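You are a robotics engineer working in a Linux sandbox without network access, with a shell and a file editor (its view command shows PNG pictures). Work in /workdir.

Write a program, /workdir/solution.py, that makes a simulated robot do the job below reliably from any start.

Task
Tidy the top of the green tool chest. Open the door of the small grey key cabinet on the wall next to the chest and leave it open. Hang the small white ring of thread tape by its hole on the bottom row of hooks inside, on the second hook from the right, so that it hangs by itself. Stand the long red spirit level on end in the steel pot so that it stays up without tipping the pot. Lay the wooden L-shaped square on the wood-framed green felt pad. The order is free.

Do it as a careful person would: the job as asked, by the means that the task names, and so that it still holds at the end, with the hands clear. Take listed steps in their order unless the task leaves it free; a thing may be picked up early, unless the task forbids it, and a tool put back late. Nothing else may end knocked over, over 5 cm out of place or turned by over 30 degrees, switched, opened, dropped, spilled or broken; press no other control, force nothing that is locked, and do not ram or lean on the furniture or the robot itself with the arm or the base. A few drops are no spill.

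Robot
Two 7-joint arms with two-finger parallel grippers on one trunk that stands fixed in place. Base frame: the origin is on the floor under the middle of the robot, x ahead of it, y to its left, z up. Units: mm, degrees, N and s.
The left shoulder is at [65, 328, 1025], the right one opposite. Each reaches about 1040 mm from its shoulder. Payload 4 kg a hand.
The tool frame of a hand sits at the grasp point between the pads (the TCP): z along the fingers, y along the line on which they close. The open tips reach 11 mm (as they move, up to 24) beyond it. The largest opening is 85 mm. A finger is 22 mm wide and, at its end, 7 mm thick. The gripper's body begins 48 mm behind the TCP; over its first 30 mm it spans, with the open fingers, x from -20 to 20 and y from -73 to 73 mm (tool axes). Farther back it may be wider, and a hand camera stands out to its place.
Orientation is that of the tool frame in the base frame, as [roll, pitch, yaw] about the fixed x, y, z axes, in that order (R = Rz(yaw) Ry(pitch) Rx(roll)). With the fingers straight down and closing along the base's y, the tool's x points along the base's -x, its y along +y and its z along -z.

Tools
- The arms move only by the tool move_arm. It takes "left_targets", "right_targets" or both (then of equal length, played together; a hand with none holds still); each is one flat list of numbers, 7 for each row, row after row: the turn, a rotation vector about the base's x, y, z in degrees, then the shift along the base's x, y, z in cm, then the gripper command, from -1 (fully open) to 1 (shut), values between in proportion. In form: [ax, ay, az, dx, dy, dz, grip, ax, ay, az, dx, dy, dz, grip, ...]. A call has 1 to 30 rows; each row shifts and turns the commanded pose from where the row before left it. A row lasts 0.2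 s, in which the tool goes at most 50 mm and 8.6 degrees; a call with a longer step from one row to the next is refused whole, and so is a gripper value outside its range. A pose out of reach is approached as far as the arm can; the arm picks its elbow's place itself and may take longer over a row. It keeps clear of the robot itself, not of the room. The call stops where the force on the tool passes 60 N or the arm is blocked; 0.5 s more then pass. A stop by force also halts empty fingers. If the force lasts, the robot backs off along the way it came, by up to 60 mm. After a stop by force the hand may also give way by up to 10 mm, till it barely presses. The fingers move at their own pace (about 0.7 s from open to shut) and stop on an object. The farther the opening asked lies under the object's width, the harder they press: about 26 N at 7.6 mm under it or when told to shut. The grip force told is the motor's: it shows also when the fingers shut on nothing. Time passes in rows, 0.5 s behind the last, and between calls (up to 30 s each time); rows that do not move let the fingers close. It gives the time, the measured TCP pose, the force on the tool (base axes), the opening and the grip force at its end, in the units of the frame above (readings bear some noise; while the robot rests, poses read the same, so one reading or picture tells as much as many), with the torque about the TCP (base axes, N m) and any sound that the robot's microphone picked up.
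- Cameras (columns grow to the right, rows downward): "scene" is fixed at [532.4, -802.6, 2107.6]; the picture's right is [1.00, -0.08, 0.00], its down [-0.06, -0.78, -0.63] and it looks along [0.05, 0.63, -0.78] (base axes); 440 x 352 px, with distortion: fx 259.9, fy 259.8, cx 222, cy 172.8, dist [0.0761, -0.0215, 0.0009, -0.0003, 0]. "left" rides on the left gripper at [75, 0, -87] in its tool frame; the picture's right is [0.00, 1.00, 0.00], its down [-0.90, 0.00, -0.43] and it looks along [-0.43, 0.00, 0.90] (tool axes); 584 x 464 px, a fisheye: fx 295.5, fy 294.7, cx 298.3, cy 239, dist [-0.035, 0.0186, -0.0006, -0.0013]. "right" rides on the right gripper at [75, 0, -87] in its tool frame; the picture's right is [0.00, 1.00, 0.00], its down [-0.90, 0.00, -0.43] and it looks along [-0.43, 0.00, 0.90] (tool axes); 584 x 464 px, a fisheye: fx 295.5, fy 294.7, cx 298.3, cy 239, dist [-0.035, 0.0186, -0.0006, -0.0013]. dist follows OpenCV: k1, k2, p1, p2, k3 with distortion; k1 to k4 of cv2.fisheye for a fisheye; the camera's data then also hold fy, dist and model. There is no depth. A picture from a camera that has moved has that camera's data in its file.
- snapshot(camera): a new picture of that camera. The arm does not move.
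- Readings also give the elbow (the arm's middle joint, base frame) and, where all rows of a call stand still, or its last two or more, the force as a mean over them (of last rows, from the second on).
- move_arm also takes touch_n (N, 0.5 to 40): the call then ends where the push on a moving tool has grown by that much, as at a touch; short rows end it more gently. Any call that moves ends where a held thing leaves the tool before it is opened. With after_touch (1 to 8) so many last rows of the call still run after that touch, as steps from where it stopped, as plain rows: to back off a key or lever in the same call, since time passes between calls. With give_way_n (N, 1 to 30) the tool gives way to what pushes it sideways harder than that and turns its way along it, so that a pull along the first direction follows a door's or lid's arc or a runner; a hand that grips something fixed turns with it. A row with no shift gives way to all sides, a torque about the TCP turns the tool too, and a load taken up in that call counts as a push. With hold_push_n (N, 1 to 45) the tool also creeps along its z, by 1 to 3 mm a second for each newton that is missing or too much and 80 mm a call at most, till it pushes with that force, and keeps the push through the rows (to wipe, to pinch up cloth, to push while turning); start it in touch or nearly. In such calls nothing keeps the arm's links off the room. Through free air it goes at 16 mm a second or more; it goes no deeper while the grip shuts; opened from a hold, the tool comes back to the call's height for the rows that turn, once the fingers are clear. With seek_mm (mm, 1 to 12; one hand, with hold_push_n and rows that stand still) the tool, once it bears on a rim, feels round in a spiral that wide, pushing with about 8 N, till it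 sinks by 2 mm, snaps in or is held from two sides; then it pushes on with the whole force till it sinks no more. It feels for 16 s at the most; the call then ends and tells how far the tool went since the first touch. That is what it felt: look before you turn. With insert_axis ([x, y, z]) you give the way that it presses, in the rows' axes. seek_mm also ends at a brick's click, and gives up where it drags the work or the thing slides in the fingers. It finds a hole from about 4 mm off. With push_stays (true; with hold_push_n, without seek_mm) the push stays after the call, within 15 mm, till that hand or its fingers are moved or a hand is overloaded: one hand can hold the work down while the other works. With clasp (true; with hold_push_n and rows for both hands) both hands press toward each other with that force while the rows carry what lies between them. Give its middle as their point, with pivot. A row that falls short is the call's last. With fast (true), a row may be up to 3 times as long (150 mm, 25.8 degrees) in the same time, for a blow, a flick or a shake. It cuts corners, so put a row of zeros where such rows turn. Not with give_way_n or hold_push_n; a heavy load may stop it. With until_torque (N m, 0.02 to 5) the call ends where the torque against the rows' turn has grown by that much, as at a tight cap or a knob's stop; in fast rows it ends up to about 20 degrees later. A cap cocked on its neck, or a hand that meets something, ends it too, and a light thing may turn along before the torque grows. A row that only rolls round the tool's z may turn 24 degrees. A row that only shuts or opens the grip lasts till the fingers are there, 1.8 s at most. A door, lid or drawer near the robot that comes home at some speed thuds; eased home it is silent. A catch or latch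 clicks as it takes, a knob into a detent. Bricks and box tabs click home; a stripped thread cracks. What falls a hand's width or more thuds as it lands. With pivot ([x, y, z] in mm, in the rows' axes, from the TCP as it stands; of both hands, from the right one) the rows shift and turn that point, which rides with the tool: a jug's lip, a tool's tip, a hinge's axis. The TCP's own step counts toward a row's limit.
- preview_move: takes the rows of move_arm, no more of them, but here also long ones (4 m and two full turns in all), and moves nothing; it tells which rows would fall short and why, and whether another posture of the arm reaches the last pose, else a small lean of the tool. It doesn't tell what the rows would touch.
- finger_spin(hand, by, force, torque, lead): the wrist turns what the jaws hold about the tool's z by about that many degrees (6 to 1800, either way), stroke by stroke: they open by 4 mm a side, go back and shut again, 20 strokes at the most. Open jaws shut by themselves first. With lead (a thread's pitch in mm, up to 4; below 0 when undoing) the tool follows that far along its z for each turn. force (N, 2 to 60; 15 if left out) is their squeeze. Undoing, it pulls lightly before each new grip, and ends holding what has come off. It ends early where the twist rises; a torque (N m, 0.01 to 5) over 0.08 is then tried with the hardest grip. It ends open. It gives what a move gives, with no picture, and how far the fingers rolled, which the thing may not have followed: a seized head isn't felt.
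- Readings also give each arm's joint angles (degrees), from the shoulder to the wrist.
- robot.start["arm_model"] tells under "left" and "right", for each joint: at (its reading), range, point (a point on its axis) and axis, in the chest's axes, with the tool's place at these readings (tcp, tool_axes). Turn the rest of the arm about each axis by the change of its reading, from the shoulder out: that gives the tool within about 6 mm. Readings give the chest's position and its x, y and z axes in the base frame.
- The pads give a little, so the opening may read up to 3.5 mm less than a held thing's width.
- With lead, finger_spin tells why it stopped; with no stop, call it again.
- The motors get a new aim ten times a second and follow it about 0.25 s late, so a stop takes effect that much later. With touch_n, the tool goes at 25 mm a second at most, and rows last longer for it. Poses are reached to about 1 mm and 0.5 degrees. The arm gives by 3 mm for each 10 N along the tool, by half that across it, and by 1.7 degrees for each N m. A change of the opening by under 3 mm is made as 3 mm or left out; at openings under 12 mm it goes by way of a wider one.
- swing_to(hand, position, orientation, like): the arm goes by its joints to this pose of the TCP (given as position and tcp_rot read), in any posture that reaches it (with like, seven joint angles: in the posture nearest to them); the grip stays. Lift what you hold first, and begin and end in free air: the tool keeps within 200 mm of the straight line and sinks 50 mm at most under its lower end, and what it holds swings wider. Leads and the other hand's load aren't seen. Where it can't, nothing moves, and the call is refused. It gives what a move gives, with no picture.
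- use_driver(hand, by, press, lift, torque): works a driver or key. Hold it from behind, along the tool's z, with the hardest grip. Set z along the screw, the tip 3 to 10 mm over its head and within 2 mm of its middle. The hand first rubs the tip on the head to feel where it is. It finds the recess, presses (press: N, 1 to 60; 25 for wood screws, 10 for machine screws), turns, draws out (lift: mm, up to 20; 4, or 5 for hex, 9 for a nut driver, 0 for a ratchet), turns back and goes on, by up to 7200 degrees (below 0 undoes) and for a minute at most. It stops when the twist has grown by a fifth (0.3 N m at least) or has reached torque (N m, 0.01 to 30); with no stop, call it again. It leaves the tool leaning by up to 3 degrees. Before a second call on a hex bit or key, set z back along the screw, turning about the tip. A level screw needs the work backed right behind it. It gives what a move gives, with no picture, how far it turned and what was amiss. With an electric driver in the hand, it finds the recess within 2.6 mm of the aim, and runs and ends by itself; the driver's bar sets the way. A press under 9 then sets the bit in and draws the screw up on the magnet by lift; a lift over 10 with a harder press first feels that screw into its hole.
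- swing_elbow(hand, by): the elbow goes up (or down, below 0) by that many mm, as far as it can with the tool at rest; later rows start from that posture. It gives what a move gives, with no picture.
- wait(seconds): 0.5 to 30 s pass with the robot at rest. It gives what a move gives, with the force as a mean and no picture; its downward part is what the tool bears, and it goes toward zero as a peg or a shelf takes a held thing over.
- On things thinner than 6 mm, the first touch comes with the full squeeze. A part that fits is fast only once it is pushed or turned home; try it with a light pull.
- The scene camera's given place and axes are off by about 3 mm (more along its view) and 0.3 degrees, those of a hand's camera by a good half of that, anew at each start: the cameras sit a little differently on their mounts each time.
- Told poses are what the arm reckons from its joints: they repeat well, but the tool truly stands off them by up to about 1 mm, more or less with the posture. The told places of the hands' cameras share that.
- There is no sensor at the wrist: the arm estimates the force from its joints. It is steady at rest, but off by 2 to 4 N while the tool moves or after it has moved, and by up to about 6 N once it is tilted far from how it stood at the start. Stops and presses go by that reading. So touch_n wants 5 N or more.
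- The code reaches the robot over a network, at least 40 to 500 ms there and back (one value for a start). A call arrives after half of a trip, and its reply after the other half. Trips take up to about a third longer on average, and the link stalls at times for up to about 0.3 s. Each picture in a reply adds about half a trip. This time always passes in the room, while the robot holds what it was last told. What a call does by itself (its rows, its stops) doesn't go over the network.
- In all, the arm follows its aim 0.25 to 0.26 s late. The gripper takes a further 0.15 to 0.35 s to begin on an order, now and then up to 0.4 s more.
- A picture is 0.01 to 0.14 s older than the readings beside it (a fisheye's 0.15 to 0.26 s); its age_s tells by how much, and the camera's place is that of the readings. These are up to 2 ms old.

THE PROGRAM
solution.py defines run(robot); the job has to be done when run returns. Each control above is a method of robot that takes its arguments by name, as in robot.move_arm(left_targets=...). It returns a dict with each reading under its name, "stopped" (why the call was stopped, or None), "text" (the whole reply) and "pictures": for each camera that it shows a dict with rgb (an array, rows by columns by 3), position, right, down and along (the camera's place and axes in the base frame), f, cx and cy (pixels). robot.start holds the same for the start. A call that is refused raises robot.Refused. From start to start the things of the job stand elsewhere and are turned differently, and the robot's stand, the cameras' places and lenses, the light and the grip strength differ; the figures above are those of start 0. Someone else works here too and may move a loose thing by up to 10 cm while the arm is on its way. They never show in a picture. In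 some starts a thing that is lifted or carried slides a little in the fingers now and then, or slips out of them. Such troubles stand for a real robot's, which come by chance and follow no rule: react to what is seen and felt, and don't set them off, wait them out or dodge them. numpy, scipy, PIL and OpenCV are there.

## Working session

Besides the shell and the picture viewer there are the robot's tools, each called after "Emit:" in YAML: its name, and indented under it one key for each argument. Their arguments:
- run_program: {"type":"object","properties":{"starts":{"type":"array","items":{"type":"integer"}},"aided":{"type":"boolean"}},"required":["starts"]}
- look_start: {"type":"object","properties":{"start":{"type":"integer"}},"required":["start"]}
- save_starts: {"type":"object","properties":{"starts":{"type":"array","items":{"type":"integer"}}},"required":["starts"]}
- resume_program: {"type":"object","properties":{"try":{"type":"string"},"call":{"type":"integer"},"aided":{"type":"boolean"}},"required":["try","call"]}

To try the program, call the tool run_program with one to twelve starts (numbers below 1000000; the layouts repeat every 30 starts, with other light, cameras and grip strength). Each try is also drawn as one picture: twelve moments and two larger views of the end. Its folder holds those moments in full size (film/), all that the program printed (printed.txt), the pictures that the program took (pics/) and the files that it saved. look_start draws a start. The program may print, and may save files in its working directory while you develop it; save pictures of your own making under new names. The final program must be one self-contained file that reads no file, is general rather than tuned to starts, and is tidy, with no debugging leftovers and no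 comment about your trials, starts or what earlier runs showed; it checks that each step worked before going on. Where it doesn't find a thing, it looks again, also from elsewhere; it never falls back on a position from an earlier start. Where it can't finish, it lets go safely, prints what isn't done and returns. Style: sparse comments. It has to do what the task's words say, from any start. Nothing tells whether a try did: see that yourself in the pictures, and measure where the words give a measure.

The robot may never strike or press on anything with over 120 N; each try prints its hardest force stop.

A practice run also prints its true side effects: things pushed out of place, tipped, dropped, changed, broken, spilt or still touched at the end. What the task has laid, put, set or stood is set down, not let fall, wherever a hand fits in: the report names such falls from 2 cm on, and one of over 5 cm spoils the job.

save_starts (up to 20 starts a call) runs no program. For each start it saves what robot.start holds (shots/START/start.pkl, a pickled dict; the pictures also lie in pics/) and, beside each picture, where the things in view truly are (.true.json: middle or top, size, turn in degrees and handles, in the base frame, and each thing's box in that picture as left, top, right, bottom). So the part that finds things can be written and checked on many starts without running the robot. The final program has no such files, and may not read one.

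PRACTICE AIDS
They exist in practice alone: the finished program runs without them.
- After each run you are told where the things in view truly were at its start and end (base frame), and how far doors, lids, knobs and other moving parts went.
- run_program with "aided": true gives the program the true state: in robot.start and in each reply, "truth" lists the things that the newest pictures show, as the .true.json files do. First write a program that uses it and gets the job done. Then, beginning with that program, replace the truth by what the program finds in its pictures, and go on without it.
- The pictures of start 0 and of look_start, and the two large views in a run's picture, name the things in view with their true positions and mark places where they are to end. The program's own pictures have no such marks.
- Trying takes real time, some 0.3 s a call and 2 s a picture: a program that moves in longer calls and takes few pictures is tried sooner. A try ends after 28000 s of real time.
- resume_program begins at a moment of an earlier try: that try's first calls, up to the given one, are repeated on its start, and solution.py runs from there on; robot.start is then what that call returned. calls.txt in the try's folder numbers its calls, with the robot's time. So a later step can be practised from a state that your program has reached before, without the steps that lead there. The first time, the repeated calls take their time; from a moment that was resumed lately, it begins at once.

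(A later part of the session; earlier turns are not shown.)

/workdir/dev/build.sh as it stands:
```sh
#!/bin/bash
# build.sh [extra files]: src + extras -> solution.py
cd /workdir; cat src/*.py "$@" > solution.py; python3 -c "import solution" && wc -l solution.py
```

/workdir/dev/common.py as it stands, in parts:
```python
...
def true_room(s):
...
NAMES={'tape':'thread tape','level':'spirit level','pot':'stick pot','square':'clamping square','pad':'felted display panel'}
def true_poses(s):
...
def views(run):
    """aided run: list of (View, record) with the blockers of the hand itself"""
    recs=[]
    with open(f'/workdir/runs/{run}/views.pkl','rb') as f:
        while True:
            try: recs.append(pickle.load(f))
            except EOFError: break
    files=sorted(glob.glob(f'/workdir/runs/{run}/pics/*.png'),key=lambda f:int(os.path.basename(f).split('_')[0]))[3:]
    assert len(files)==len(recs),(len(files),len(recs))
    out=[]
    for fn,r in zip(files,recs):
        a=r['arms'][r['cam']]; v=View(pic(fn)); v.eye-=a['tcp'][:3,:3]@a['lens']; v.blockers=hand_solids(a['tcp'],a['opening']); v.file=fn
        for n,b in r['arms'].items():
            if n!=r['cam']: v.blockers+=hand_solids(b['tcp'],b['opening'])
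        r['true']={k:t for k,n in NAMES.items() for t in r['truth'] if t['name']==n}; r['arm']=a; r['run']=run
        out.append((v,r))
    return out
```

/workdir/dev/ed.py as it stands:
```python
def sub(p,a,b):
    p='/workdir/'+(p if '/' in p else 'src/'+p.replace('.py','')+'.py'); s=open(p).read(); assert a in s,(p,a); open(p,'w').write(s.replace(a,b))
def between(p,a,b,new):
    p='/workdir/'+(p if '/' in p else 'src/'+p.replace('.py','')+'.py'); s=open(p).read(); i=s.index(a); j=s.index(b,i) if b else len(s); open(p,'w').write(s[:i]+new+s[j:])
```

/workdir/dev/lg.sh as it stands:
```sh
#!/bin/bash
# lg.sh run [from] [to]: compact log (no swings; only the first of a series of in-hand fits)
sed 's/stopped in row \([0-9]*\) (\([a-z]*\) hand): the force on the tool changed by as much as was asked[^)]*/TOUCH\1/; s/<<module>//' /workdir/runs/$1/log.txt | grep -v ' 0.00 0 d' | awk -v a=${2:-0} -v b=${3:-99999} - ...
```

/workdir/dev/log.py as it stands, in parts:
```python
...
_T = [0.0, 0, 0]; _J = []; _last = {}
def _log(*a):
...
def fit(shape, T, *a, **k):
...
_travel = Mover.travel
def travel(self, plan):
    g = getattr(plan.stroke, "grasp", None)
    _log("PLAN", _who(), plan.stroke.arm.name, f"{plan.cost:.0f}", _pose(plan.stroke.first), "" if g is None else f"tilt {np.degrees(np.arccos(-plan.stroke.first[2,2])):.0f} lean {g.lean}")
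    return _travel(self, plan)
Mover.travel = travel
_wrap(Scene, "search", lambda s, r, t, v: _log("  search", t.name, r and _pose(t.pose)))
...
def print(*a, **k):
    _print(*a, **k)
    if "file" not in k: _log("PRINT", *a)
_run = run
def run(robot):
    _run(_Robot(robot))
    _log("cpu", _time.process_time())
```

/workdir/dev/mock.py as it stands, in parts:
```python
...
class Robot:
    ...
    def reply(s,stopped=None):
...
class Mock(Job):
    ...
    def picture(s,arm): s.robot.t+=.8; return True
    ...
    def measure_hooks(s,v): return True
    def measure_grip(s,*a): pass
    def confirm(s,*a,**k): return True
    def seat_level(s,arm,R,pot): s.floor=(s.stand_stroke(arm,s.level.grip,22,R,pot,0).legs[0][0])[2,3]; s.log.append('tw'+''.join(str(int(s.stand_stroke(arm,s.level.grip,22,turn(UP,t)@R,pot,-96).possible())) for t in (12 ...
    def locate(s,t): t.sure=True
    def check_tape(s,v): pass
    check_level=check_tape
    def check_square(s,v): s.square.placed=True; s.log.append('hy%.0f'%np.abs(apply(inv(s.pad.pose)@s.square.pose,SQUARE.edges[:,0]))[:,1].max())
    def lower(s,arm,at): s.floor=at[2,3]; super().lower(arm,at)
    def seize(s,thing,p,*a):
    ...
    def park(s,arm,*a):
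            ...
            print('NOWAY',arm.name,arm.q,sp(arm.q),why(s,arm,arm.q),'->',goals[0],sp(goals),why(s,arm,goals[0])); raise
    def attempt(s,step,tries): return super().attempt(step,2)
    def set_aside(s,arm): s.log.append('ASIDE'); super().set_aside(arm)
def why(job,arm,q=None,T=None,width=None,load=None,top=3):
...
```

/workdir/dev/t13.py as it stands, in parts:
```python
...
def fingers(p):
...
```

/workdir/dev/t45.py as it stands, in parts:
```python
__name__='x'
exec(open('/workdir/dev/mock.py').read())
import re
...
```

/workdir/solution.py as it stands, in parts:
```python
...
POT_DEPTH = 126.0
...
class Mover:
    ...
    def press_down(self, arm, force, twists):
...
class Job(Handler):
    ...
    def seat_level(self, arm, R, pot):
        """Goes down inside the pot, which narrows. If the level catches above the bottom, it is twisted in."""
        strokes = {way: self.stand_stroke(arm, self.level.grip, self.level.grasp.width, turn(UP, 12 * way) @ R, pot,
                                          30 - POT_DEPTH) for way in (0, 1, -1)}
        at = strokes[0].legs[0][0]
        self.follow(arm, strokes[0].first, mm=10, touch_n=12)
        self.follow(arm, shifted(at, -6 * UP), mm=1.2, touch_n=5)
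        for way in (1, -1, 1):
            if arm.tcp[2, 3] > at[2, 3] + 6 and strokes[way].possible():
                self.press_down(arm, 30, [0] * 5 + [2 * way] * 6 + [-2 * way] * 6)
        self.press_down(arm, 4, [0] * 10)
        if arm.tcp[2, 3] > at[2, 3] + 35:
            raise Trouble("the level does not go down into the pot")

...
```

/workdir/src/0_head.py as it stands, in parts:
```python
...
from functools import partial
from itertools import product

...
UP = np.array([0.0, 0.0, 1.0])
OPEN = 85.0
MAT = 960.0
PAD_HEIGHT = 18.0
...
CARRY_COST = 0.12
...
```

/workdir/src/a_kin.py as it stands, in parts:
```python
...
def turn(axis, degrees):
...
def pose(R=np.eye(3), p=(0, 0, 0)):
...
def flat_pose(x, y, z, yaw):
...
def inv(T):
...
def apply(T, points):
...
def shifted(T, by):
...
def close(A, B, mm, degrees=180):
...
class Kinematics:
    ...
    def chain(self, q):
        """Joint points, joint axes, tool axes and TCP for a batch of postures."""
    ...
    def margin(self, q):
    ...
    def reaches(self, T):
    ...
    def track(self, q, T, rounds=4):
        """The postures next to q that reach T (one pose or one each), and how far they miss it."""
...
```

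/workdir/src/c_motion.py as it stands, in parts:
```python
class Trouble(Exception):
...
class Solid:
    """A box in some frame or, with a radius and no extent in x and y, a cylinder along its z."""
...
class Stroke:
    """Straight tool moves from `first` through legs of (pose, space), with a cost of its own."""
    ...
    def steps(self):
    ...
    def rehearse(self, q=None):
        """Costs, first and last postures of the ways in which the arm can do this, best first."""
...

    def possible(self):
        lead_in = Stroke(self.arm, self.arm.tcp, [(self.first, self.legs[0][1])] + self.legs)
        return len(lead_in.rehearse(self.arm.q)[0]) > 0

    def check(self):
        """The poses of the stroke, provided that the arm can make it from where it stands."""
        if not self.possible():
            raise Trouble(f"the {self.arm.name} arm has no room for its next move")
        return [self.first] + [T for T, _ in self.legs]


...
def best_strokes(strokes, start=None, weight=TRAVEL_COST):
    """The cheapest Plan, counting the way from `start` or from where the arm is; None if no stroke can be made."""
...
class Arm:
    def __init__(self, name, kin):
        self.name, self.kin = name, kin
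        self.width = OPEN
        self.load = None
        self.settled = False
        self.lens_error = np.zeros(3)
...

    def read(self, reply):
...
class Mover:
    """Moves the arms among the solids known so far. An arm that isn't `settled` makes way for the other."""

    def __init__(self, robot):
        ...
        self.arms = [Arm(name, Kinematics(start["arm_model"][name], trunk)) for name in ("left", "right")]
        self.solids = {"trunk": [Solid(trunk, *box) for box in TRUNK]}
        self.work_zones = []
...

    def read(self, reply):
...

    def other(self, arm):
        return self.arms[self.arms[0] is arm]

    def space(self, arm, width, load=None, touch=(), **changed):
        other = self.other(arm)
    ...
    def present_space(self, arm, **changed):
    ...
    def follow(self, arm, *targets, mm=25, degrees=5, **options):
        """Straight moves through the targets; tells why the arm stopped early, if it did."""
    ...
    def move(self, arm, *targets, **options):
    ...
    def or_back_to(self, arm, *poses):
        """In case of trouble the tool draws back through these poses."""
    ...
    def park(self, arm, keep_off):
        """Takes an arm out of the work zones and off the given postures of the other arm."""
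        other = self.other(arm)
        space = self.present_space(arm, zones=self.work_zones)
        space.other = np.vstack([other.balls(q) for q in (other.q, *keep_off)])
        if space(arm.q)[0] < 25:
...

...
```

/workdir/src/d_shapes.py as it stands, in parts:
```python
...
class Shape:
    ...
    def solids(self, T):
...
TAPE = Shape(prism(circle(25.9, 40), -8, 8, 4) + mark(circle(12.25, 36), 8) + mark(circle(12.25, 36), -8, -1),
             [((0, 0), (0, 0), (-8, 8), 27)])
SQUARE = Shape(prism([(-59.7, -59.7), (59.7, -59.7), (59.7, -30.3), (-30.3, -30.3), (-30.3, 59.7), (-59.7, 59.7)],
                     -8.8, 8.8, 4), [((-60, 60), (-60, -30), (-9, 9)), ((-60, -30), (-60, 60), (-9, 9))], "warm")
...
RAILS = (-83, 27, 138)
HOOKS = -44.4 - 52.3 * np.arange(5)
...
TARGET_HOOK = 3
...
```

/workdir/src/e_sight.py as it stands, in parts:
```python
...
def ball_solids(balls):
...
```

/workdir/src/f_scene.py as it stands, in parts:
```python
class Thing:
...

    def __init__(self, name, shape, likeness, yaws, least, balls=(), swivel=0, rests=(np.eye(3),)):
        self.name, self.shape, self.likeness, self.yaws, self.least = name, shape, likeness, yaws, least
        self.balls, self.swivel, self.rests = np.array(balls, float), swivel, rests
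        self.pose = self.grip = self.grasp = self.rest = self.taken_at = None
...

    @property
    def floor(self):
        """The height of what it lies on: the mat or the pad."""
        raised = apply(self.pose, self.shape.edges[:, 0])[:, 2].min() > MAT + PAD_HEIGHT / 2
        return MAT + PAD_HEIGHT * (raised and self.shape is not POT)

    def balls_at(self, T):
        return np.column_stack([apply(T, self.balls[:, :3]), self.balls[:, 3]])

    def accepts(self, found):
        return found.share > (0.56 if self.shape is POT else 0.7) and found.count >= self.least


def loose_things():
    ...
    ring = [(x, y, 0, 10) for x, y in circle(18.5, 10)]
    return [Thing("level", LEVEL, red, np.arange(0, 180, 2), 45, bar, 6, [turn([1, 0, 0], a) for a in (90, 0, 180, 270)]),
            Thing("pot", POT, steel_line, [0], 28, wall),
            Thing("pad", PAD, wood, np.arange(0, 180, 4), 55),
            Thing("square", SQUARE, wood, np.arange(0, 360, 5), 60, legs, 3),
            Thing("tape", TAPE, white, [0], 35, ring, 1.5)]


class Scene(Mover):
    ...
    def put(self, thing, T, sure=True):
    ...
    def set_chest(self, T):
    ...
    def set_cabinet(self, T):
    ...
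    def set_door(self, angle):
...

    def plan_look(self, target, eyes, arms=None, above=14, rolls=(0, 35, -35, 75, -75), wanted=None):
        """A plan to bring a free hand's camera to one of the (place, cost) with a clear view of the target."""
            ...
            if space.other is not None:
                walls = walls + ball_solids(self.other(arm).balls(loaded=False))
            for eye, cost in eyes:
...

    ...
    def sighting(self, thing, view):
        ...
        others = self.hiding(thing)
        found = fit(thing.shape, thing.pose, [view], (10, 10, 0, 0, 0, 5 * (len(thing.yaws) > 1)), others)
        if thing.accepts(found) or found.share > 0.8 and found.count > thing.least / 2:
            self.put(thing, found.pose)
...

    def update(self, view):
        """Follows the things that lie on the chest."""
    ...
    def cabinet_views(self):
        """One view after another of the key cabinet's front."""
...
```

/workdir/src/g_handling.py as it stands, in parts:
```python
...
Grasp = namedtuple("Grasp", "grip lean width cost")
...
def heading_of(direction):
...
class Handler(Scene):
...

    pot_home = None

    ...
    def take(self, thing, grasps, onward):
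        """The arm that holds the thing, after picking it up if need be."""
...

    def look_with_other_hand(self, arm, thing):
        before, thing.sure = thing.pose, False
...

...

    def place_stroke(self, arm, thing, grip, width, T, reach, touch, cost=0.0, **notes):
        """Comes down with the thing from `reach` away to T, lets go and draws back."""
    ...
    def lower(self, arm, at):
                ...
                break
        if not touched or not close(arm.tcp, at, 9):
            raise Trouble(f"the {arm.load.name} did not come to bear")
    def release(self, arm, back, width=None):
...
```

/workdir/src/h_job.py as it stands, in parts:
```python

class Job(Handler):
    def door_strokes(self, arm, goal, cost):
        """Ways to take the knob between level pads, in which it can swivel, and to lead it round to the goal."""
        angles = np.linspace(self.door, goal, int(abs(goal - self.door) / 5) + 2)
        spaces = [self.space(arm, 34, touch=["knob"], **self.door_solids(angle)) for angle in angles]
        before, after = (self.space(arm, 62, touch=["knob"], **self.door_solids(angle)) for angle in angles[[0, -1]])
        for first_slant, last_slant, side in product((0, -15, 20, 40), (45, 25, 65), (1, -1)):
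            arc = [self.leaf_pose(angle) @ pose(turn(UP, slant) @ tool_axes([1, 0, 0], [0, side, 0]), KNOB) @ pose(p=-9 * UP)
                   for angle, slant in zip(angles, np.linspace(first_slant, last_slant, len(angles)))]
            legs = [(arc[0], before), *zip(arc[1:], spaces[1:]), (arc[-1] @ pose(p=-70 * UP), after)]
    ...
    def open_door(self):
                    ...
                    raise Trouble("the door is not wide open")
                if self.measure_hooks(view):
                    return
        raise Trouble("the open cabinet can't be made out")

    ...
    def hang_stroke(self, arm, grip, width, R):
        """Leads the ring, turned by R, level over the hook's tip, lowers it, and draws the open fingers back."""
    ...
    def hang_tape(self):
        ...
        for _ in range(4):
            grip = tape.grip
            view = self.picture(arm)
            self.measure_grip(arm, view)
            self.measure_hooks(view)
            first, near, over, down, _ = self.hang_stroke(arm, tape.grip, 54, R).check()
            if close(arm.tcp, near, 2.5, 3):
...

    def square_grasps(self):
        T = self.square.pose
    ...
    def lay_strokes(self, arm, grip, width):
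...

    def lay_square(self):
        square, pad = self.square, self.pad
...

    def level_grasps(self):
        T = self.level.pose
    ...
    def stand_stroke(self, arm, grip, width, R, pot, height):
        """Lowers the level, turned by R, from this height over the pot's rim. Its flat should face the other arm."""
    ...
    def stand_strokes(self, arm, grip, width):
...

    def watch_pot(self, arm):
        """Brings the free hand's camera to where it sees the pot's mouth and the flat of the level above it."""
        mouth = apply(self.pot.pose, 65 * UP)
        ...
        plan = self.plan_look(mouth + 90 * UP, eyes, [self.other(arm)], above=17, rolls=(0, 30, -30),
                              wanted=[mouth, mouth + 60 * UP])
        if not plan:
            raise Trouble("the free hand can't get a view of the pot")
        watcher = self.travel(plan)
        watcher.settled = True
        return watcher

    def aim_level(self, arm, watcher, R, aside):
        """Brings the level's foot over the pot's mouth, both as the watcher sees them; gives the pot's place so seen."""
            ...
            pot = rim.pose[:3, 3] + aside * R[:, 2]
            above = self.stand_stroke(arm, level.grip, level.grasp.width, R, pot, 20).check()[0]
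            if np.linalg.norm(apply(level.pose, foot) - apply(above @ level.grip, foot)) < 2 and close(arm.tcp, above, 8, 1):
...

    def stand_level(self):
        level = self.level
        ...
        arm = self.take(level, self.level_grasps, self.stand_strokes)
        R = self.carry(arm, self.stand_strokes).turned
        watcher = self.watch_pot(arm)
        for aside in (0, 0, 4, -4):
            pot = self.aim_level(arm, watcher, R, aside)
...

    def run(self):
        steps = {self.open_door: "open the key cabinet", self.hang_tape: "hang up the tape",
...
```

```bash
cd /workdir && cat > dev/state.py <<'EOF'
"""restore(run, call): a Mock job in the state of an aided run's picture (views.pkl) or of a dump (states.pkl)"""
_n=__name__; __name__='x'; exec(open('/workdir/dev/mock.py').read()); __name__=_n
def load_all(f):
    out=[]
    with open(f,'rb') as h:
        while True:
            try: out.append(pickle.load(h))
            except EOFError: return out
def restore(run,call):
    n=int(run.split('start')[1]); r=Robot(n); j=Mock(r,n); j.floor=0
    if os.path.exists(f'/workdir/runs/{run}/states.pkl'):
        s=[x for x in load_all(f'/workdir/runs/{run}/states.pkl') if x['call']<=call][-1]
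        for a in j.arms: a.kin.__dict__.update(s['arms'][a.name]['kin'])
        j.set_chest(s['chest']); j.door=s['door']; j.set_cabinet(s['cabinet'])
        j.solids['clutter']=[]
        for d in s['clutter']: so=Solid.__new__(Solid); so.__dict__.update(d); j.solids['clutter'].append(so)
        for t in j.things:
            d=s['things'][t.name]; t.__dict__.update(d); t.grasp=d['grasp'] and Grasp(*d['grasp']); j.put(t,t.pose,t.sure)
        for a in j.arms:
            d=s['arms'][a.name]; r.q[a.name]=d['q']; r.open[a.name]=d['opening']; a.settled=d['settled']; a.width=d['width']
            a.load=d['load'] and getattr(j,d['load'])
        j.read(r.reply()); j.pot_home=s['pot_home']
        return j
    recs=[x for x in load_all(f'/workdir/runs/{run}/views.pkl') if x['call']<=call]
    j.set_chest(true_room(n)@pose(p=(-391,-559,960))); j.set_door(95); j.solids['clutter']=[Solid(j.chest,(-290,28),(-198,-82),(0,32))]
    for t in j.things: j.put(t,true_poses(n)[t.name])
    for rec in recs:
        for t in rec['truth']:
            for k,nm in NAMES.items():
                if t['name']==nm and k!='level': j.put(getattr(j,k),flat_pose(*t['centre'],t.get('yaw',0)))
    for a in j.arms:
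        d=recs[-1]['arms'][a.name]; r.q[a.name]=d['q']; r.open[a.name]=d['opening']; a.settled=True
        if d['load']:
            t=a.load=getattr(j,d['load']); t.grip=d['grip']; t.grasp=Grasp(d['nominal'],0,round(d['opening']),0); t.rest=t.taken_at=t.pose; j.put(t,t.pose)
    j.read(r.reply()); return j
def explain(j,stroke):
    arm=stroke.arm; q=arm.q[None]; lead=Stroke(arm,arm.tcp,[(stroke.first,stroke.legs[0][1])]+stroke.legs); load=arm.load
    for k,(Ts,space) in enumerate(lead.steps()):
        worst=(99,None)
        for T in Ts:
            q,miss=arm.kin.track(q,T,3); s=space(q)[0]
            if s<worst[0]: worst=(s,q[0].copy())
        if len(space.tips)<=12: arm.load=None
        print(k,'reach',arm.kin.reaches(T),'miss %.1f margin %.0f elbow %.0f room %.1f'%(miss[0],arm.kin.margin(q)[0],q[0,3],worst[0]),why(j,arm,worst[1],width=2*(space.tips[0,1]-4),top=4)); arm.load=load
EOF
python3 - <<'EOF'
exec(open('/workdir/dev/ed.py').read())
sub('dev/log.py','''    if "file" not in k: _log("PRINT", *a)''','''    if "file" not in k: _log("PRINT", *a); _dump()
def _dump():
    j = _J[0]
    if j.chest is None: return
    with open("states.pkl", "ab") as f:
        _pickle.dump(dict(call=_T[1], chest=j.chest, cabinet=j.cabinet, door=j.door, pot_home=j.pot_home, clutter=[s.__dict__ for s in j.solids.get("clutter", [])],
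            things={t.name: dict(pose=t.pose, grip=t.grip, grasp=t.grasp and tuple(t.grasp), rest=t.rest, taken_at=t.taken_at, sure=t.sure, placed=t.placed) for t in j.things},
            arms={a.name: dict(q=a.q, opening=a.opening, settled=a.settled, width=a.width, load=a.load and a.load.name, kin=a.kin.__dict__) for a in j.arms}), f)''')
sub('dev/log.py','''    return _travel(self, plan)''','''    _dump()
    return _travel(self, plan)''')
EOF
cat > dev/t50.py <<'EOF'
exec(open('/workdir/dev/state.py').read())
for run,call in (('024_start22',142),('024_start22',146),('024_start22',151),('024_start7',169)):
    j=restore(run,call); arm=next(a for a in j.arms if a.load); L=j.level
    R=L.pose[:3,:3]; best=min((s for s in j.stand_strokes(arm,L.grip,L.grasp.width)),key=lambda s:np.abs(s.turned-R).sum())
    print(run,call,'now',why(j,arm,arm.q))
    explain(j,j.stand_stroke(arm,L.grip,L.grasp.width,best.turned,j.pot.pose[:3,3],20))
j=restore('024_start7',88); arm=j.arms[0]; S=j.square
best=min(j.lay_strokes(arm,S.grip,30),key=lambda s:np.linalg.norm(s.legs[0][0]-arm.tcp)+100*np.abs(s.legs[0][0]-arm.tcp)[:3,:3].sum()); print(best.way); explain(j,best)
EOF
export OMP_NUM_THREADS=1 OPENBLAS_NUM_THREADS=1; python3 dev/t50.py
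```

```text
024_start22 142 now [(36.2, 'link8', 'leaf0'), (37.4, 'load37', 'pot0'), (65.6, 'link8', 'knob0')]
0 reach True miss 0.0 margin 42 elbow 47 room 36.2 [(36.2, 'link8', 'leaf0'), (37.4, 'load37', 'pot0'), (65.6, 'link8', 'knob0'), (89.2, 'link7', 'other5')]
1 reach True miss 0.0 margin 48 elbow 68 room -20.0 [(-36.0, 'load30', 'pot0'), (-20.0, 'link7', 'other21'), (-2.4, 'body10', 'other29'), (1.0, 'load37', 'mat0')]
2 reach True miss 0.0 margin 37 elbow 66 room -48.5 [(-48.5, 'link7', 'other6'), (-12.6, 'body13', 'other15'), (36.9, 'link8', 'leaf0'), (74.3, 'fing11', 'other29')]
024_start22 146 now [(36.7, 'load37', 'pot0'), (50.6, 'body9', 'other24'), (56.4, 'link9', 'other24')]
0 reach True miss 0.0 margin 59 elbow 86 room 37.5 [(17.0, 'load37', 'pot0'), (37.5, 'link10', 'other24'), (37.8, 'body10', 'other24'), (89.3, 'link4', 'trunk2')]
1 reach True miss 0.0 margin 39 elbow 106 room -73.9 [(-73.9, 'link8', 'other10'), (-36.0, 'load30', 'pot0'), (-13.6, 'body10', 'other27'), (1.0, 'load37', 'mat0')]
2 reach True miss 0.0 margin 27 elbow 118 room -94.8 [(-94.8, 'link8', 'other9'), (-54.6, 'body12', 'other25'), (44.8, 'fing5', 'other29'), (98.1, 'link5', 'trunk2')]
024_start22 151 now [(36.4, 'load36', 'pot0'), (36.8, 'link2', 'other8'), (55.0, 'body9', 'other24')]
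0 reach True miss 0.0 margin 60 elbow 85 room 36.1 [(17.0, 'load36', 'pot0'), (36.1, 'link2', 'other8'), (43.4, 'body9', 'other24'), (83.9, 'link5', 'room4')]
1 reach True miss 0.0 margin 39 elbow 106 room -17.1 [(-36.0, 'load35', 'pot0'), (-17.1, 'link6', 'other8'), (-16.3, 'body9', 'other27'), (1.0, 'load37', 'mat0')]
2 reach True miss 0.0 margin 28 elbow 117 room -45.4 [(-45.4, 'body9', 'other12'), (-6.1, 'link6', 'other8'), (58.4, 'fing5', 'other29'), (62.0, 'link6', 'room4')]
024_start7 169 now [(36.0, 'link3', 'other21'), (36.7, 'load1', 'pot0'), (141.3, 'body8', 'other27')]
0 reach True miss 0.0 margin 13 elbow 48 room 33.6 [(17.0, 'load1', 'pot0'), (33.6, 'link5', 'other20'), (125.0, 'body8', 'other27'), (147.0, 'load1', 'mat0')]
1 reach True miss 0.0 margin 14 elbow 66 room -18.2 [(-36.0, 'load3', 'pot0'), (-18.2, 'link5', 'other20'), (1.0, 'load1', 'mat0'), (16.0, 'load1', 'chest4')]
2 reach True miss 0.0 margin 4 elbow 53 room -18.8 [(-18.8, 'link3', 'other9'), (9.0, 'body5', 'other26'), (41.6, 'fing8', 'other27'), (81.8, 'link8', 'room4')]
(240, 0)
0 reach True miss 0.0 margin 19 elbow 21 room 34.0 [(18.0, 'load6', 'pad0'), (33.2, 'fing9', 'pad0'), (34.0, 'load6', 'mat0'), (47.5, 'body13', 'level1')]
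1 reach True miss 0.0 margin 22 elbow 30 room 35.0 [(19.0, 'load0', 'pad0'), (34.0, 'fing3', 'pad0'), (35.0, 'load0', 'mat0'), (47.1, 'body13', 'level1')]
2 reach True miss 0.0 margin 24 elbow 35 room 10.0 [(-6.0, 'load0', 'pad0'), (9.0, 'fing3', 'pad0'), (10.0, 'load0', 'mat0'), (25.0, 'fing3', 'mat0')]
3 reach True miss 0.0 margin 19 elbow 21 room 43.5 [(36.5, 'fing3', 'pad0'), (43.5, 'body13', 'level1'), (52.5, 'fing3', 'mat0'), (61.5, 'body13', 'pot0')]
```

```bash
cd /workdir && dev/lg.sh 024_start0 245 325 | cut -c1-170; echo; dev/lg.sh 024_start1 236 262 | cut -c1-190
```

```text
[257.5 c96] PIC 96 left picture<chest_views
[257.5 c96] TRUE held square in tool [ 6.5 45.4 30.1] [ 919. -269. 1099.] -135.0 0
[257.5 c96] fit LEVEL sighting<update 0.93 201 d [ 3.2 -1.4 0. ] [ 0. -0. 0.2]
[260.0 c97] mv r lay_square 4 [ 34.3 31.3 -85.7] p [ 903.1 -223.5 1030.1] F [ 1.9 1. -0.1] o 30.1 
[261.4 c99] PIC 99 right picture<lay_square
[261.4 c99] TRUE held square in tool [ 6.1 45. 30.5] [ 953. -237. 1013.] -135.0 0
[261.4 c99] grip square [ 5.2 45. 29.9] [180. 45. 180.]
[261.4 c99] fit PAD sighting<update 1.00 62 d [-3. 0.9 0. ] [ 0. 0. -0.2]
[263.5 c100] mv r lay_square 1 [-2.9 0.9 -0.9] p [ 900.2 -222.3 1029.2] F [ 2.2 1. -0.1] o 30.1 
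[265.0 c101] mv r lower<lay_square 1 [ -0.2 -0.2 -15.8] p [ 900.1 -222.2 1012.7] F [ 0.3 2. -0.4] o 30.1 
[268.9 c102] mv r lower<lay_square 19 [ -0.1 -0.3 -18.3] p [ 899.3 -223.1 1004.1] F [0.4 1.6 1.3] o 30.1 TOUCH15
[271.0 c103] mv r grip<release 3 [0. 0. 0.] p [ 900.5 -223. 1004.2] F [0.7 1.5 0.8] o 62.1 
[274.1 c104] mv r release<lay_square 11 [-33.1 -31.8 111.1] p [ 866.4 -255.1 1115.3] F [2.2 1.7 0. ] o 62.1 
[275.5 c106] PIC 106 right picture<lay_square
[275.5 c106] TRUE square [ 950. -236. 987.] -136.0 0
[275.5 c106] fit SQUARE check_square<lay_square 0.85 112 d [-4.2 0.2 6.6] [3.1 0.2 2. ]
[275.5 c106] PRINT lay_square: the square does not lie on the pad
[275.5 c106] PLAN seize<take right 29 [ 875.4 -245. 1073.9] [-180. -45. 46.4] tilt 45 lean 0
[279.8 c109] PIC 109 right picture<seize
[281.5 c110] mv r seize<take 1 [ 0.6 -0.6 0. ] p [ 875.9 -245.6 1073.9] F [0.9 1.4 1.3] o 62.1 
[285.4 c111] mv r seize<take 3 [ 19.8 20.6 -69.3] p [ 895.2 -224.8 1003.6] F [ 0.9 -0.9 1.7] o 62.1 
[286.8 c113] PIC 113 right picture<seize
[286.8 c113] fit SQUARE sighting<update 0.61 69 d [-1.4 -2.2 0. ] [-0. 0. -0.7]
[289.4 c114] mv r grip<seize 3 [0. 0. 0.] p [ 895. -225.3 1004.6] F [ 1.8 -0.2 2.3] o 30.1 
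[292.1 c115] mv r take<lay_square 9 [-19.1 -20.5 69.3] p [ 876. -245.9 1073.7] F [2. 1.7 1.9] o 30.1 
[293.4 c117] PIC 117 right picture<take
[293.4 c117] TRUE held square in tool [ 8.5 44.8 35.2] [ 930. -254. 1055.] -133.0 3
[293.4 c117] grip square [ 5.2 45. 37.6] [177.9 42.9 180. ]
[293.4 c117] PLAN carry<lay_square right 44 [ 863.5 -255. 1121. ] [177.1 -42.8 46.8] 
[297.3 c120] PIC 120 right picture<lay_square
[297.3 c120] TRUE held square in tool [ 8.6 44.8 35.3] [ 917. -266. 1102.] -135.0 6
[297.3 c120] grip square [ 5.1 45. 37.6] [177.9 42.9 180. ]
[297.3 c120] fit POT sighting<update 0.67 10 d [-2.8 2.3 0. ] [0. 0. 0.]
[300.1 c121] mv r lay_square 4 [ 32.5 30.8 -86. ] p [ 895.8 -224. 1035.5] F [1.6 0.3 1.3] o 30.1 
[301.5 c123] PIC 123 right picture<lay_square
[301.5 c123] TRUE held square in tool [ 8.5 44.6 35.7] [ 949. -235. 1016.] -136.0 6
[301.5 c123] grip square [ 4.6 45. 37.7] [177.9 42.9 180. ]
[303.8 c124] mv r lay_square 1 [ 0.5 -0.7 0.1] p [ 896.5 -225.5 1035.6] F [1.4 0.6 1.2] o 30.1 
[305.3 c125] mv r lower<lay_square 1 [ -0.5 0.7 -16.8] p [ 895.4 -224. 1018. ] F [1.9 1. 1. ] o 30.1 
[309.6 c126] mv r lower<lay_square 19 [ 0.6 -0.8 -18.2] p [ 895.7 -225. 1005.4] F [0.5 1.2 3. ] o 30.1 TOUCH17
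[311.5 c127] mv r grip<release 3 [0. 0. 0.] p [ 895.9 -223.7 1005.4] F [0.5 0.9 1.2] o 62.1 
[314.7 c128] mv r release<lay_square 11 [-32.2 -30.8 116.1] p [ 864. -255.3 1121.6] F [-1.3 2.4 3.3] o 62.1 
[316.1 c130] PIC 130 right picture<lay_square
[316.1 c130] TRUE square [ 949. -236. 987.] -135.0 0
[316.1 c130] fit SQUARE check_square<lay_square 0.74 97 d [-1.7 1.8 4.7] [0.9 0.1 0.7]
[320.0 c131] mv r grip<seize 3 [0. 0. 0.] p [ 864. -254.9 1121.5] F [-1.3 2.3 3.1] o 54.1 
[320.0 c131] PLAN seize<take right 10 [ 711. -437.3 1062.8] [-180. -14. 45.] tilt 14 lean 0
[323.4 c134] PIC 134 right picture<seize
[323.4 c134] fit LEVEL sighting<update 0.99 113 d [-3.3 1.5 0. ] [-0. 0. -0.2]

[237.5 c92] mv r seize<take 3 [ 32.5 -11.8 -66.5] p [ 518.3 -353.1 984.4] F [ 1.7 -0.2 2.8] o 62.6 
[238.6 c94] PIC 94 right picture<seize
[238.6 c94] fit PAD sighting<update 0.53 58 d [3.2 0.6 0. ] [0. 0. 0.1]
[241.0 c95] mv r grip<seize 3 [0. 0. 0.] p [ 518.4 -352.9 984.8] F [ 1.9 -0.1 2.7] o 29.9 
[242.7 c96] mv r take<lay_square 8 [-32.6 11.1 66.4] p [ 499.9 -347.2 1030.5] F [2.5 0.2 1.7] o 0.0 stopped in row 6 (right hand): the held thing left the tool; the 
[242.7 c96] PRINT lay_square: the square slipped out of the fingers
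[242.7 c96] PLAN chest_views<locate right 29 [ 617.6 -199.9 1277.7] [-180. -28.7 -10.3] 
[251.1 c100] PIC 100 right picture<chest_views
[251.1 c100] TRUE square [ 523. -308. 969.] 71.0 0
[251.1 c100] search square [ 523.6 -305.9 968.8] [-0. -0. 71.2]
```

```bash
cd /workdir && python3 - <<'EOF'
exec(open('/workdir/dev/ed.py').read())
import re
# Arm.other, parked
for f in ('c_motion','f_scene','g_handling','h_job'):
    p=f'/workdir/src/{f}.py'; s=open(p).read()
    s=s.replace('self.other(arm)','arm.other').replace('.settled','.parked'); open(p,'w').write(s)
sub('c_motion','''    def other(self, arm):
        return self.arms[self.arms[0] is arm]

''','')
sub('c_motion','''        self.load = None
        self.parked = False''','''        self.load = self.other = None
        self.parked = False''')
sub('c_motion','''        self.solids = {"trunk"''','''        self.arms[1].other, self.arms[0].other = self.arms
        self.solids = {"trunk"''')
sub('c_motion',"An arm that isn't `settled` makes way","An arm that isn't parked makes way")
between('c_motion','    def possible(self):','    def check(self):','''    def swept(self, q):
        """The balls of the arm all along the stroke, begun in this posture."""
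        balls = [self.arm.balls(q)]
        for Ts, _ in self.steps():
            for k, T in enumerate(Ts):
                q = self.arm.kin.track(q, T, 3)[0]
                if (len(Ts) - k) % 4 == 1:
                    balls.append(self.arm.balls(q))
        return np.vstack(balls)

    def possible(self):
        """Whether the arm can make it from where both arms stand."""
        for _, space in self.legs:
            space.other = self.arm.other.balls()
        lead_in = Stroke(self.arm, self.arm.tcp, [(self.first, self.legs[0][1])] + self.legs)
        return len(lead_in.rehearse(self.arm.q)[0]) > 0

''')
sub('c_motion','''        """The poses of the stroke, provided that the arm can make it from where it stands."""''','''        """The poses of the stroke, provided that it is possible."""''')
sub('c_motion','''        """Takes an arm out of the work zones and off the given postures of the other arm."""
        other = arm.other
        space = self.present_space(arm, zones=self.work_zones)
        space.other = np.vstack([other.balls(q) for q in (other.q, *keep_off)])''','''        """Takes an arm out of the work zones and away from the given balls."""
        space = self.present_space(arm, zones=self.work_zones)
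        space.other = np.vstack([arm.other.balls(), keep_off])''')
sub('c_motion','''        other = arm.other
        if not (other.parked or other.load):
            self.park(other, (plan.firsts[0], plan.last))''','''        if not (arm.other.parked or arm.other.load):
            self.park(arm.other, plan.stroke.swept(plan.firsts[0]))''')
sub('f_scene','''rolls=(0, 35, -35, 75, -75), wanted=None):''','''rolls=(0, 35, -35, 75, -75), wanted=None, keep_off=None):''')
sub('f_scene','''                walls = walls + ball_solids(arm.other.balls(loaded=False))
''','''                walls = walls + ball_solids(arm.other.balls(loaded=False))
            if keep_off is not None:
                space.other = keep_off
''')
sub('h_job','''    def watch_pot(self, arm):
        """Brings the free hand's camera to where it sees the pot's mouth and the flat of the level above it."""''','''    def watch_pot(self, stroke):
        """Brings the free hand's camera, clear of the stroke, to where it sees the pot's mouth and the level's flat."""
        arm = stroke.arm''')
sub('h_job','''wanted=[mouth, mouth + 60 * UP])''','''wanted=[mouth, mouth + 60 * UP], keep_off=stroke.swept(arm.q) + [0, 0, 0, 15])''')
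sub('h_job','''        watcher = self.travel(plan)
        watcher.parked = True
        return watcher
''','''        return self.travel(plan)
''')
sub('h_job','''        R = self.carry(arm, self.stand_strokes).turned
        watcher = self.watch_pot(arm)
''','''        stroke = self.carry(arm, self.stand_strokes)
        watcher, R = self.watch_pot(stroke), stroke.turned
''')
# likely grips
sub('f_scene','''    def accepts(self, found):''','''    def likely_grips(self):
        """The grip as measured, and then those that differ by a slant too small to matter."""
        return [pose(turn([0, 1, 0], share * self.play)) @ self.grip for share in (0, 0.5, -0.5, 1, -1)]

    def accepts(self, found):''')
sub('f_scene','balls=(), swivel=0, rests','balls=(), swivel=0, play=0, rests')
sub('f_scene','self.balls, self.swivel, self.rests = np.array(balls, float), swivel, rests','self.balls, self.swivel, self.play, self.rests = np.array(balls, float), swivel, play, rests')
sub('f_scene','45, bar, 6, [turn','45, bar, 6, 1, [turn')
sub('f_scene','60, legs, 3)','60, legs, 3, 6)')
sub('f_scene','35, ring, 1.5)','35, ring, 1.5, 4)')
between('g_handling','    def look_with_other_hand(','    def place_stroke(','''    def look_with_other_hand(self, stroke, thing):
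        """Has the free hand look at the thing and then make way for the stroke."""
        arm, before, thing.sure = stroke.arm, thing.pose, False
        self.locate(thing)
        self.park(arm.other, stroke.swept(arm.q))
        if not close(before, thing.pose, 20, 10):
            raise Trouble(f"the {thing.name} has moved")

    def carry(self, arm, onward):
        """Takes the load to the beginning of the best onward stroke."""
        thing = arm.load
        for grip in thing.likely_grips():
            plan = best_strokes(onward(arm, grip, thing.grasp.width), weight=CARRY_COST)
            if plan:
                self.travel(plan)
                return plan.stroke
        self.set_aside(arm)
        raise Trouble(f"the {thing.name} has to be taken another way")

    def adapt(self, arm, stroke, *way):
        """The poses of a stroke with the load as it now sits in the fingers."""
        strokes = [stroke(arm, grip, arm.load.grasp.width, *way) for grip in arm.load.likely_grips()]
        return next(filter(Stroke.possible, strokes), strokes[0]).check()

''')
sub('g_handling','not close(arm.tcp, at, 9)','not close(arm.tcp, at, 14)')
sub('h_job','''            grip = tape.grip
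''','')
sub('h_job','self.hang_stroke(arm, tape.grip, 54, R).check()','self.adapt(arm, self.hang_stroke, R)')
between('h_job','    def lay_square(self):','    def level_grasps(','''    def square_lies(self):
        square, pad = self.square, self.pad
        if square.grip is not None or not (square.sure and pad.sure):
            return False
        x, y, _ = np.abs(apply(inv(pad.pose) @ square.pose, SQUARE.edges[:, 0])).max(0)
        return x < 98 and y < 82 and square.floor > MAT

    def lay_square(self):
        square, pad = self.square, self.pad
        self.locate(pad)
        self.locate(square)
        if self.square_lies():
            return
        arm = self.take(square, self.square_grasps, self.lay_strokes)
        stroke = self.carry(arm, self.lay_strokes)
        for far in (True, False):
            view = self.picture(arm)
            self.measure_grip(arm, view)
            if not self.confirm(view, pad, 20 if far else 8, strict=False) and far:
                self.look_with_other_hand(stroke, pad)
            _, above, at, back = self.adapt(arm, self.lay_stroke, *stroke.way)
            self.move(arm, above)
        with self.or_back_to(arm, above):
            self.lower(arm, at)
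        self.release(arm, back)
        self.put(square, flat_pose(*square.pose[:2, 3], MAT + PAD_HEIGHT + 9, heading_of(square.pose[:3, 0])))
        view = self.picture(arm)
        self.confirm(view, square, 20)
        self.confirm(view, pad, 20, strict=False)
        if not self.square_lies():
            raise Trouble("the square does not lie on the pad")

''')
sub('h_job','self.stand_stroke(arm, level.grip, level.grasp.width, R, pot, 20).check()[0]','self.adapt(arm, self.stand_stroke, R, pot, 20)[0]')
sub('h_job','self.stand_stroke(arm, level.grip, level.grasp.width, R, pot, 20).check()','self.adapt(arm, self.stand_stroke, R, pot, 20)')
EOF
grep -n "placed\|\.other(" src/*.py dev/mock.py dev/state.py dev/log.py | cut -c1-170
```

```text
src/f_scene.py:10:        self.sure = self.placed = False
src/f_scene.py:185:        return {thing: self.sighting(thing, view) for thing in self.things if not thing.placed and thing.grip is None}
src/g_handling.py:120:        if self.level.placed or not pot.sure:
src/g_handling.py:171:        if self.pot_home is not None and not self.level.placed:
src/h_job.py:88:        tape.placed = True
src/h_job.py:95:        tape.placed = found.share > 0.5 and found.count >= tape.least and close(found.pose, hanging, 14)
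src/h_job.py:96:        self.put(tape, found.pose if tape.placed else None, tape.placed)
src/h_job.py:97:        if not tape.placed:
src/h_job.py:242:        level.placed = True
src/h_job.py:252:        level.placed = upright and found.share > 0.5 and found.count >= level.least and abs(found.pose[2, 0]) > 0.96
src/h_job.py:253:        self.put(level, found.pose if level.placed else level.pose, level.placed)
src/h_job.py:254:        if not level.placed:
dev/mock.py:57:    def check_square(s,v): s.square.placed=True; s.log.append('hy%.0f'%np.abs(apply(inv(s.pad.pose)@s.square.pose,SQUARE.edges[:,0]))[:,1].max())
dev/mock.py:71:            sp=s.present_space(arm); sp.other=s.other(arm).balls()
dev/mock.py:82:    ob=job.other(arm).balls()
dev/log.py:82:            things={t.name: dict(pose=t.pose, grip=t.grip, grasp=t.grasp and tuple(t.grasp), rest=t.rest, taken_at=t.taken_at, sure=t.sure, placed=t.placed)
```

```bash
cd /workdir && grep -h "check_level" runs/02[2-4]*/log.txt | grep -v "PIC" | cut -c1-150 | head -40; grep -h "check_tape" runs/02[2-4]*/log.txt | cut -c1-150 | head
```

```text
[395.9 c165]     fit POT check_level<stand_level 1.00 38 d [-0.1 -0.2  0. ] [0. 0. 0.]
[395.9 c165]     fit LEVEL check_level<stand_level 0.96 103 d [ 1.1 -0.7  0.7] [0.6 0.8 1.3]
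[395.9 c165]     fit LEVEL check_level<stand_level 0.96 103 d [ 1.2 -0.8  0.7] [3.7 4.4 1.4]
[395.9 c165]     fit LEVEL check_level<stand_level 0.96 103 d [ 1.  -0.7  0.7] [-2.4 -2.9  1.3]
[388.9 c163]     fit POT check_level<stand_level 1.00 37 d [-2.  -0.5  0. ] [0. 0. 0.]
[388.9 c163]     fit LEVEL check_level<stand_level 0.95 88 d [ 3.9 -2.7 -3.5] [1.8 5.  5.7]
[388.9 c163]     fit LEVEL check_level<stand_level 0.97 88 d [ 4.1 -2.8 -3.5] [4.7 8.6 5.6]
[388.9 c163]     fit LEVEL check_level<stand_level 0.91 91 d [ 1.8 -2.2 -1.7] [-2.3 -1.9 -0.8]
[298.8 c123]     fit POT check_level<stand_level 0.95 36 d [0.6 1.5 0.1] [0. 0. 0.]
[298.8 c123]     fit LEVEL check_level<stand_level 0.92 91 d [ 1.1  3.1 -0.4] [-0.7  0.8  2.2]
[298.8 c123]     fit LEVEL check_level<stand_level 0.92 91 d [ 1.1  3.1 -0.5] [4.  1.9 2.1]
[298.8 c123]     fit LEVEL check_level<stand_level 0.92 91 d [ 1.1  3.1 -0.3] [-5.4 -0.2  2.3]
[318.6 c138]     fit POT check_level<stand_level 0.77 30 d [-1.1  0.5  0. ] [0. 0. 0.]
[318.6 c138]     fit LEVEL check_level<stand_level 1.00 108 d [ 2.5 -0.3 -2.7] [0.3 0.9 2.7]
[318.6 c138]     fit LEVEL check_level<stand_level 1.00 107 d [ 2.6 -0.4 -2.7] [3.2 4.6 2.7]
[318.6 c138]     fit LEVEL check_level<stand_level 1.00 108 d [ 2.4 -0.2 -2.7] [-2.5 -2.7  2.7]
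[415.2 c188]     fit POT check_level<stand_level 0.94 34 d [1.  0.3 0. ] [0. 0. 0.]
[415.2 c188]     fit LEVEL check_level<stand_level 0.97 95 d [ 1.7  2.9 -0.6] [-0.3  0.5  1.3]
[415.2 c188]     fit LEVEL check_level<stand_level 0.97 95 d [ 1.6  2.8 -0.6] [ 4.4 -0.2  1.2]
[415.2 c188]     fit LEVEL check_level<stand_level 0.97 95 d [ 1.7  3.  -0.6] [-5.   1.2  1.4]
[200.2 c73]     fit TAPE check_tape<hang_tape 1.00 76 d [-1.4 -1.2  0.6] [-2.4  2.3  2.7]
[210.4 c83]     fit TAPE check_tape<hang_tape 1.00 76 d [-2.1 -1.3  1.6] [-2.4  2.4  0.9]
[147.6 c54]     fit TAPE check_tape<hang_tape 1.00 76 d [ 0.1 -2.9  0.7] [-4.4  0.  -0.8]
[204.1 c76]     fit TAPE check_tape<hang_tape 1.00 76 d [-2.1 -1.9  0.5] [-2.8  2.7  2.3]
[170.4 c61]     fit TAPE check_tape<hang_tape 1.00 68 d [-0.8 -2.   1.3] [-2.7  2.7 -3.1]
[170.8 c67]     fit TAPE check_tape<hang_tape 1.00 76 d [ 1.4 -4.1 -0.6] [-3.4 -0.   0.8]
```

```bash
cd /workdir && python3 - <<'EOF'
exec(open('/workdir/dev/ed.py').read())
sub('f_scene','self.sure = self.placed = False','self.sure = self.hangs = False')
sub('f_scene','if not thing.placed and thing.grip is None}','if not thing.hangs and thing.grip is None}')
sub('f_scene','''    def balls_at(self, T):''','''    @property
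    def on_end(self):
        return self.pose is not None and self.grip is None and abs(self.pose[2, 0]) > 0.95

    def balls_at(self, T):''')
sub('f_scene','''        found = fit(thing.shape, thing.pose, [view], (10, 10, 0, 0, 0, 5 * (len(thing.yaws) > 1)), others)
''','''        if thing.on_end:
            found = max((fit(thing.shape, thing.pose @ pose(turn([0, 1, 0], lean)), [view], (12, 12, 2, 5, 5, 5), others,
                             spans=(30, 15, 8, 5, 3)) for lean in (0, 5, -5)), key=lambda f: f.merit)
        else:
            found = fit(thing.shape, thing.pose, [view], (10, 10, 0, 0, 0, 5 * (len(thing.yaws) > 1)), others)
''')
sub('g_handling','if self.level.placed or not pot.sure','if self.level.on_end or not pot.sure')
sub('g_handling','not self.level.placed','not self.level.on_end')
between('h_job','        tape.placed = True','    def square_grasps(','''        tape.hangs = any(map(self.shows_tape_hung, chain([self.picture(arm)], self.cabinet_views())))
        if not tape.hangs:
            self.put(tape, None, sure=False)
            raise Trouble("the tape does not hang on its hook")

    def shows_tape_hung(self, view):
        hanging = self.cabinet @ pose(turn([0, 1, 0], -90), (54, HOOKS[TARGET_HOOK], RAILS[0] - 24))
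        found = fit(TAPE, hanging, [view], (6, 5, 5, 0, 12, 12), axes=self.cabinet[:3, :3])
        return found.share > 0.5 and found.count >= self.tape.least and close(found.pose, hanging, 14)

''')
sub('0_head','from itertools import product','from itertools import chain, product')
between('h_job','    def stand_level(self):','    def attempt(','''    def enter_pot(self, arm, watcher, R):
        """Brings the level's foot just inside the pot; gives the pot's place and the pose to draw back to."""
        for aside in (0, 0, 4, -4):
            pot = self.aim_level(arm, watcher, R, aside)
            above = self.adapt(arm, self.stand_stroke, R, pot, 20)[0]
            self.move(arm, shifted(above, -10 * UP), mm=8)
            if not self.follow(arm, shifted(above, -34 * UP), mm=1.5, touch_n=6):
                return pot, above
            self.move(arm, above, mm=8)
        raise Trouble("the level keeps meeting the pot's rim")

    def level_stands(self):
        level, pot = self.level, self.pot
        return level.on_end and level.sure and pot.sure and close(level.pose, shifted(pot.pose, 164 * UP), 45)

    def stand_level(self):
        level, pot = self.level, self.pot
        self.locate(pot)
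        self.locate(level)
        if not level.on_end:
            arm = self.take(level, self.level_grasps, self.stand_strokes)
            stroke = self.carry(arm, self.stand_strokes)
            watcher = self.watch_pot(stroke)
            place, above = self.enter_pot(arm, watcher, stroke.turned)
            with self.or_back_to(arm, above):
                self.confirm(self.picture(watcher), pot, 15, strict=False)
                self.seat_level(arm, stroke.turned, place)
            self.release(arm, arm.tcp @ pose(p=-110 * UP), OPEN)
            self.confirm(self.picture(watcher), level, 40)
        if not self.level_stands():
            raise Trouble("the level does not stand in the pot")

''')
between('h_job','    def run(self):','\n\ndef run(robot)','''    def undone(self):
        door_stands = self.bumps_at_door_check == self.bump_count()
        steps = [(self.open_door, door_stands, "open the key cabinet"),
                 (self.hang_tape, self.tape.hangs, "hang up the tape"),
                 (self.lay_square, self.square_lies(), "lay the square on the pad"),
                 (self.stand_level, self.level_stands(), "stand the level in the pot")]
        return {step: words for step, done, words in steps if not done}

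    def run(self):
        steps = list(self.undone())
        if self.attempt(self.survey, 2):
            for step in 3 * steps:
                if step in self.undone():
                    self.attempt(step, 4)
                    self.attempt(self.free_hands, 3)
                    self.attempt(self.return_pot, 3)
            self.attempt(self.let_go, 2)
        left = "; ".join(self.undone().values())
        print(f"Not done: {left}." if left else "The job is done.")
''')
sub('h_job','''class Job(Handler):
''','''class Job(Handler):
    """The four steps. Each can be taken up again after any trouble."""

    bumps_at_door_check = None

    def bump_count(self):
        return sum(len(arm.bumps) for arm in self.arms)

''')
sub('h_job','''                if self.measure_hooks(view):
                    return''','''                if self.measure_hooks(view):
                    self.bumps_at_door_check = self.bump_count()
                    return''')
sub('h_job','''        self.locate(pad)
        self.locate(square)
        if self.square_lies():
            return
        arm = self.take(square, self.square_grasps, self.lay_strokes)
        stroke = self.carry(arm, self.lay_strokes)
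        for far''','''        self.locate(pad)
        self.locate(square)
        if not self.square_lies():
            self.lay_down(self.carry(self.take(square, self.square_grasps, self.lay_strokes), self.lay_strokes))
        if not self.square_lies():
            raise Trouble("the square does not lie on the pad")

    def lay_down(self, stroke):
        arm, square, pad = stroke.arm, self.square, self.pad
        for far''')
sub('h_job','''        self.confirm(view, pad, 20, strict=False)
        if not self.square_lies():
            raise Trouble("the square does not lie on the pad")
''','''        self.confirm(view, pad, 20, strict=False)
''')
sub('dev/mock.py',"s.other(arm)","arm.other"); sub('dev/mock.py',"job.other(arm)","arm.other")
between('dev/mock.py','    def check_tape(s,v)','    def lower(','''    def shows_tape_hung(s,v): return True
    def lay_down(s,st): super().lay_down(st); s.log.append('hy%.0f'%np.abs(apply(inv(s.pad.pose)@s.square.pose,SQUARE.edges[:,0]))[:,1].max())
''')
sub('dev/log.py','placed=t.placed','hangs=t.hangs'); sub('dev/log.py','settled=a.settled','parked=a.parked')
sub('dev/state.py',"a.settled=d['settled']","a.parked=d['parked']"); sub('dev/state.py',"a.settled=True","a.parked=False")
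EOF
export OMP_NUM_THREADS=1 OPENBLAS_NUM_THREADS=1; (python3 dev/mock.py 22 7 2 > /tmp/m1.txt 2>&1 &); python3 dev/mock.py 0 19 4 2>&1 | cut -c1-260; sleep 20; cut -c1-260 /tmp/m1.txt
```

```text
0 The job is done.
     look:r30 look:r12 pull:r69 look:r16 POT38 seiz:r40 tape[t35 l0] seiz:r23 carr:r32 square[t45 l0] seiz:r27 carr:r74 hy60 level[t14 l0] seiz:r11 carr:r15 watc:l34 tw11 | calls 85 sim 177 cpu 51
19 The job is done.
     look:l22 look:l11 pull:l29 look:l17 tape[t35 l0] seiz:l11 carr:l31 square[t55 l0] seiz:l22 carr:l20 hy60 level[t0 l-18] seiz:l69 carr:l44 watc:r37 tw11 | calls 70 sim 148 cpu 37
4 The job is done.
     look:r25 look:r11 pull:r53 look:r10 POT38 seiz:r38 tape[t28 l0] seiz:r8 carr:r29 square[t35 l0] seiz:r27 carr:r25 hy59 level[t0 l0] seiz:r7 carr:r20 watc:l29 tw11 | calls 83 sim 167 cpu 54
22 The job is done.
     Pr look:l29 look:l11 pull:l27 look:l14 POT38 Pl seiz:r44 tape[t42 l0] Pr seiz:l19 carr:l30 square[t45 l0] Pl seiz:r24 carr:r19 hy59 level[t14 l0] seiz:r13 carr:r21 watc:l31 tw11 | calls 96 sim 197 cpu 79
7 The job is done.
     look:l21 look:l9 pull:l25 look:l19 tape[t35 l0] seiz:l19 carr:l29 square[t-35 l0] seiz:l32 carr:l19 hy59 level[t0 l-6] seiz:l23 carr:l31 watc:r124 tw00 | calls 76 sim 161 cpu 41
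```

```bash
cd /workdir && python3 - <<'EOF'
exec(open('/workdir/dev/ed.py').read())
between('h_job','        strokes = {way: self.stand_stroke','        self.press_down(arm, 4,','''        def stroke(twist):
            return self.stand_stroke(arm, arm.load.grip, arm.load.grasp.width, turn(UP, twist) @ R, pot, 30 - POT_DEPTH)

        at = stroke(0).legs[0][0]
        self.follow(arm, stroke(0).first, mm=10, touch_n=12)
        self.follow(arm, shifted(at, -6 * UP), mm=1.2, touch_n=5)
        for twist in (12, -12, 6, -6):
            if arm.tcp[2, 3] > at[2, 3] + 6 and stroke(twist).possible():
                self.press_down(arm, 30, [0] * 5 + [twist / 6] * 6 + [-twist / 6] * 6)
''')
sub('h_job','''twisted in."""
        def stroke''','''twisted in."""

        def stroke''')
EOF
dev/build.sh dev/log.py; python3 -c "import ast;ast.parse(open('solution.py').read())"; cat dev/sum.sh
```

```text
1922 solution.py
#!/bin/bash
# sum.sh RUNNO: troubles and oddities per start
for d in /workdir/runs/$1_start*; do echo "== $(basename $d) $(tail -1 $d/log.txt | cut -c1-40)"; grep -E "PRINT|REFUSED|elbow [0-9]{3}|blocked|60 N|passe" $d/log.txt | grep -v "job is done" | sed 's/  */ /g' | cut -c1-150 | head -${2:-8}; done
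```

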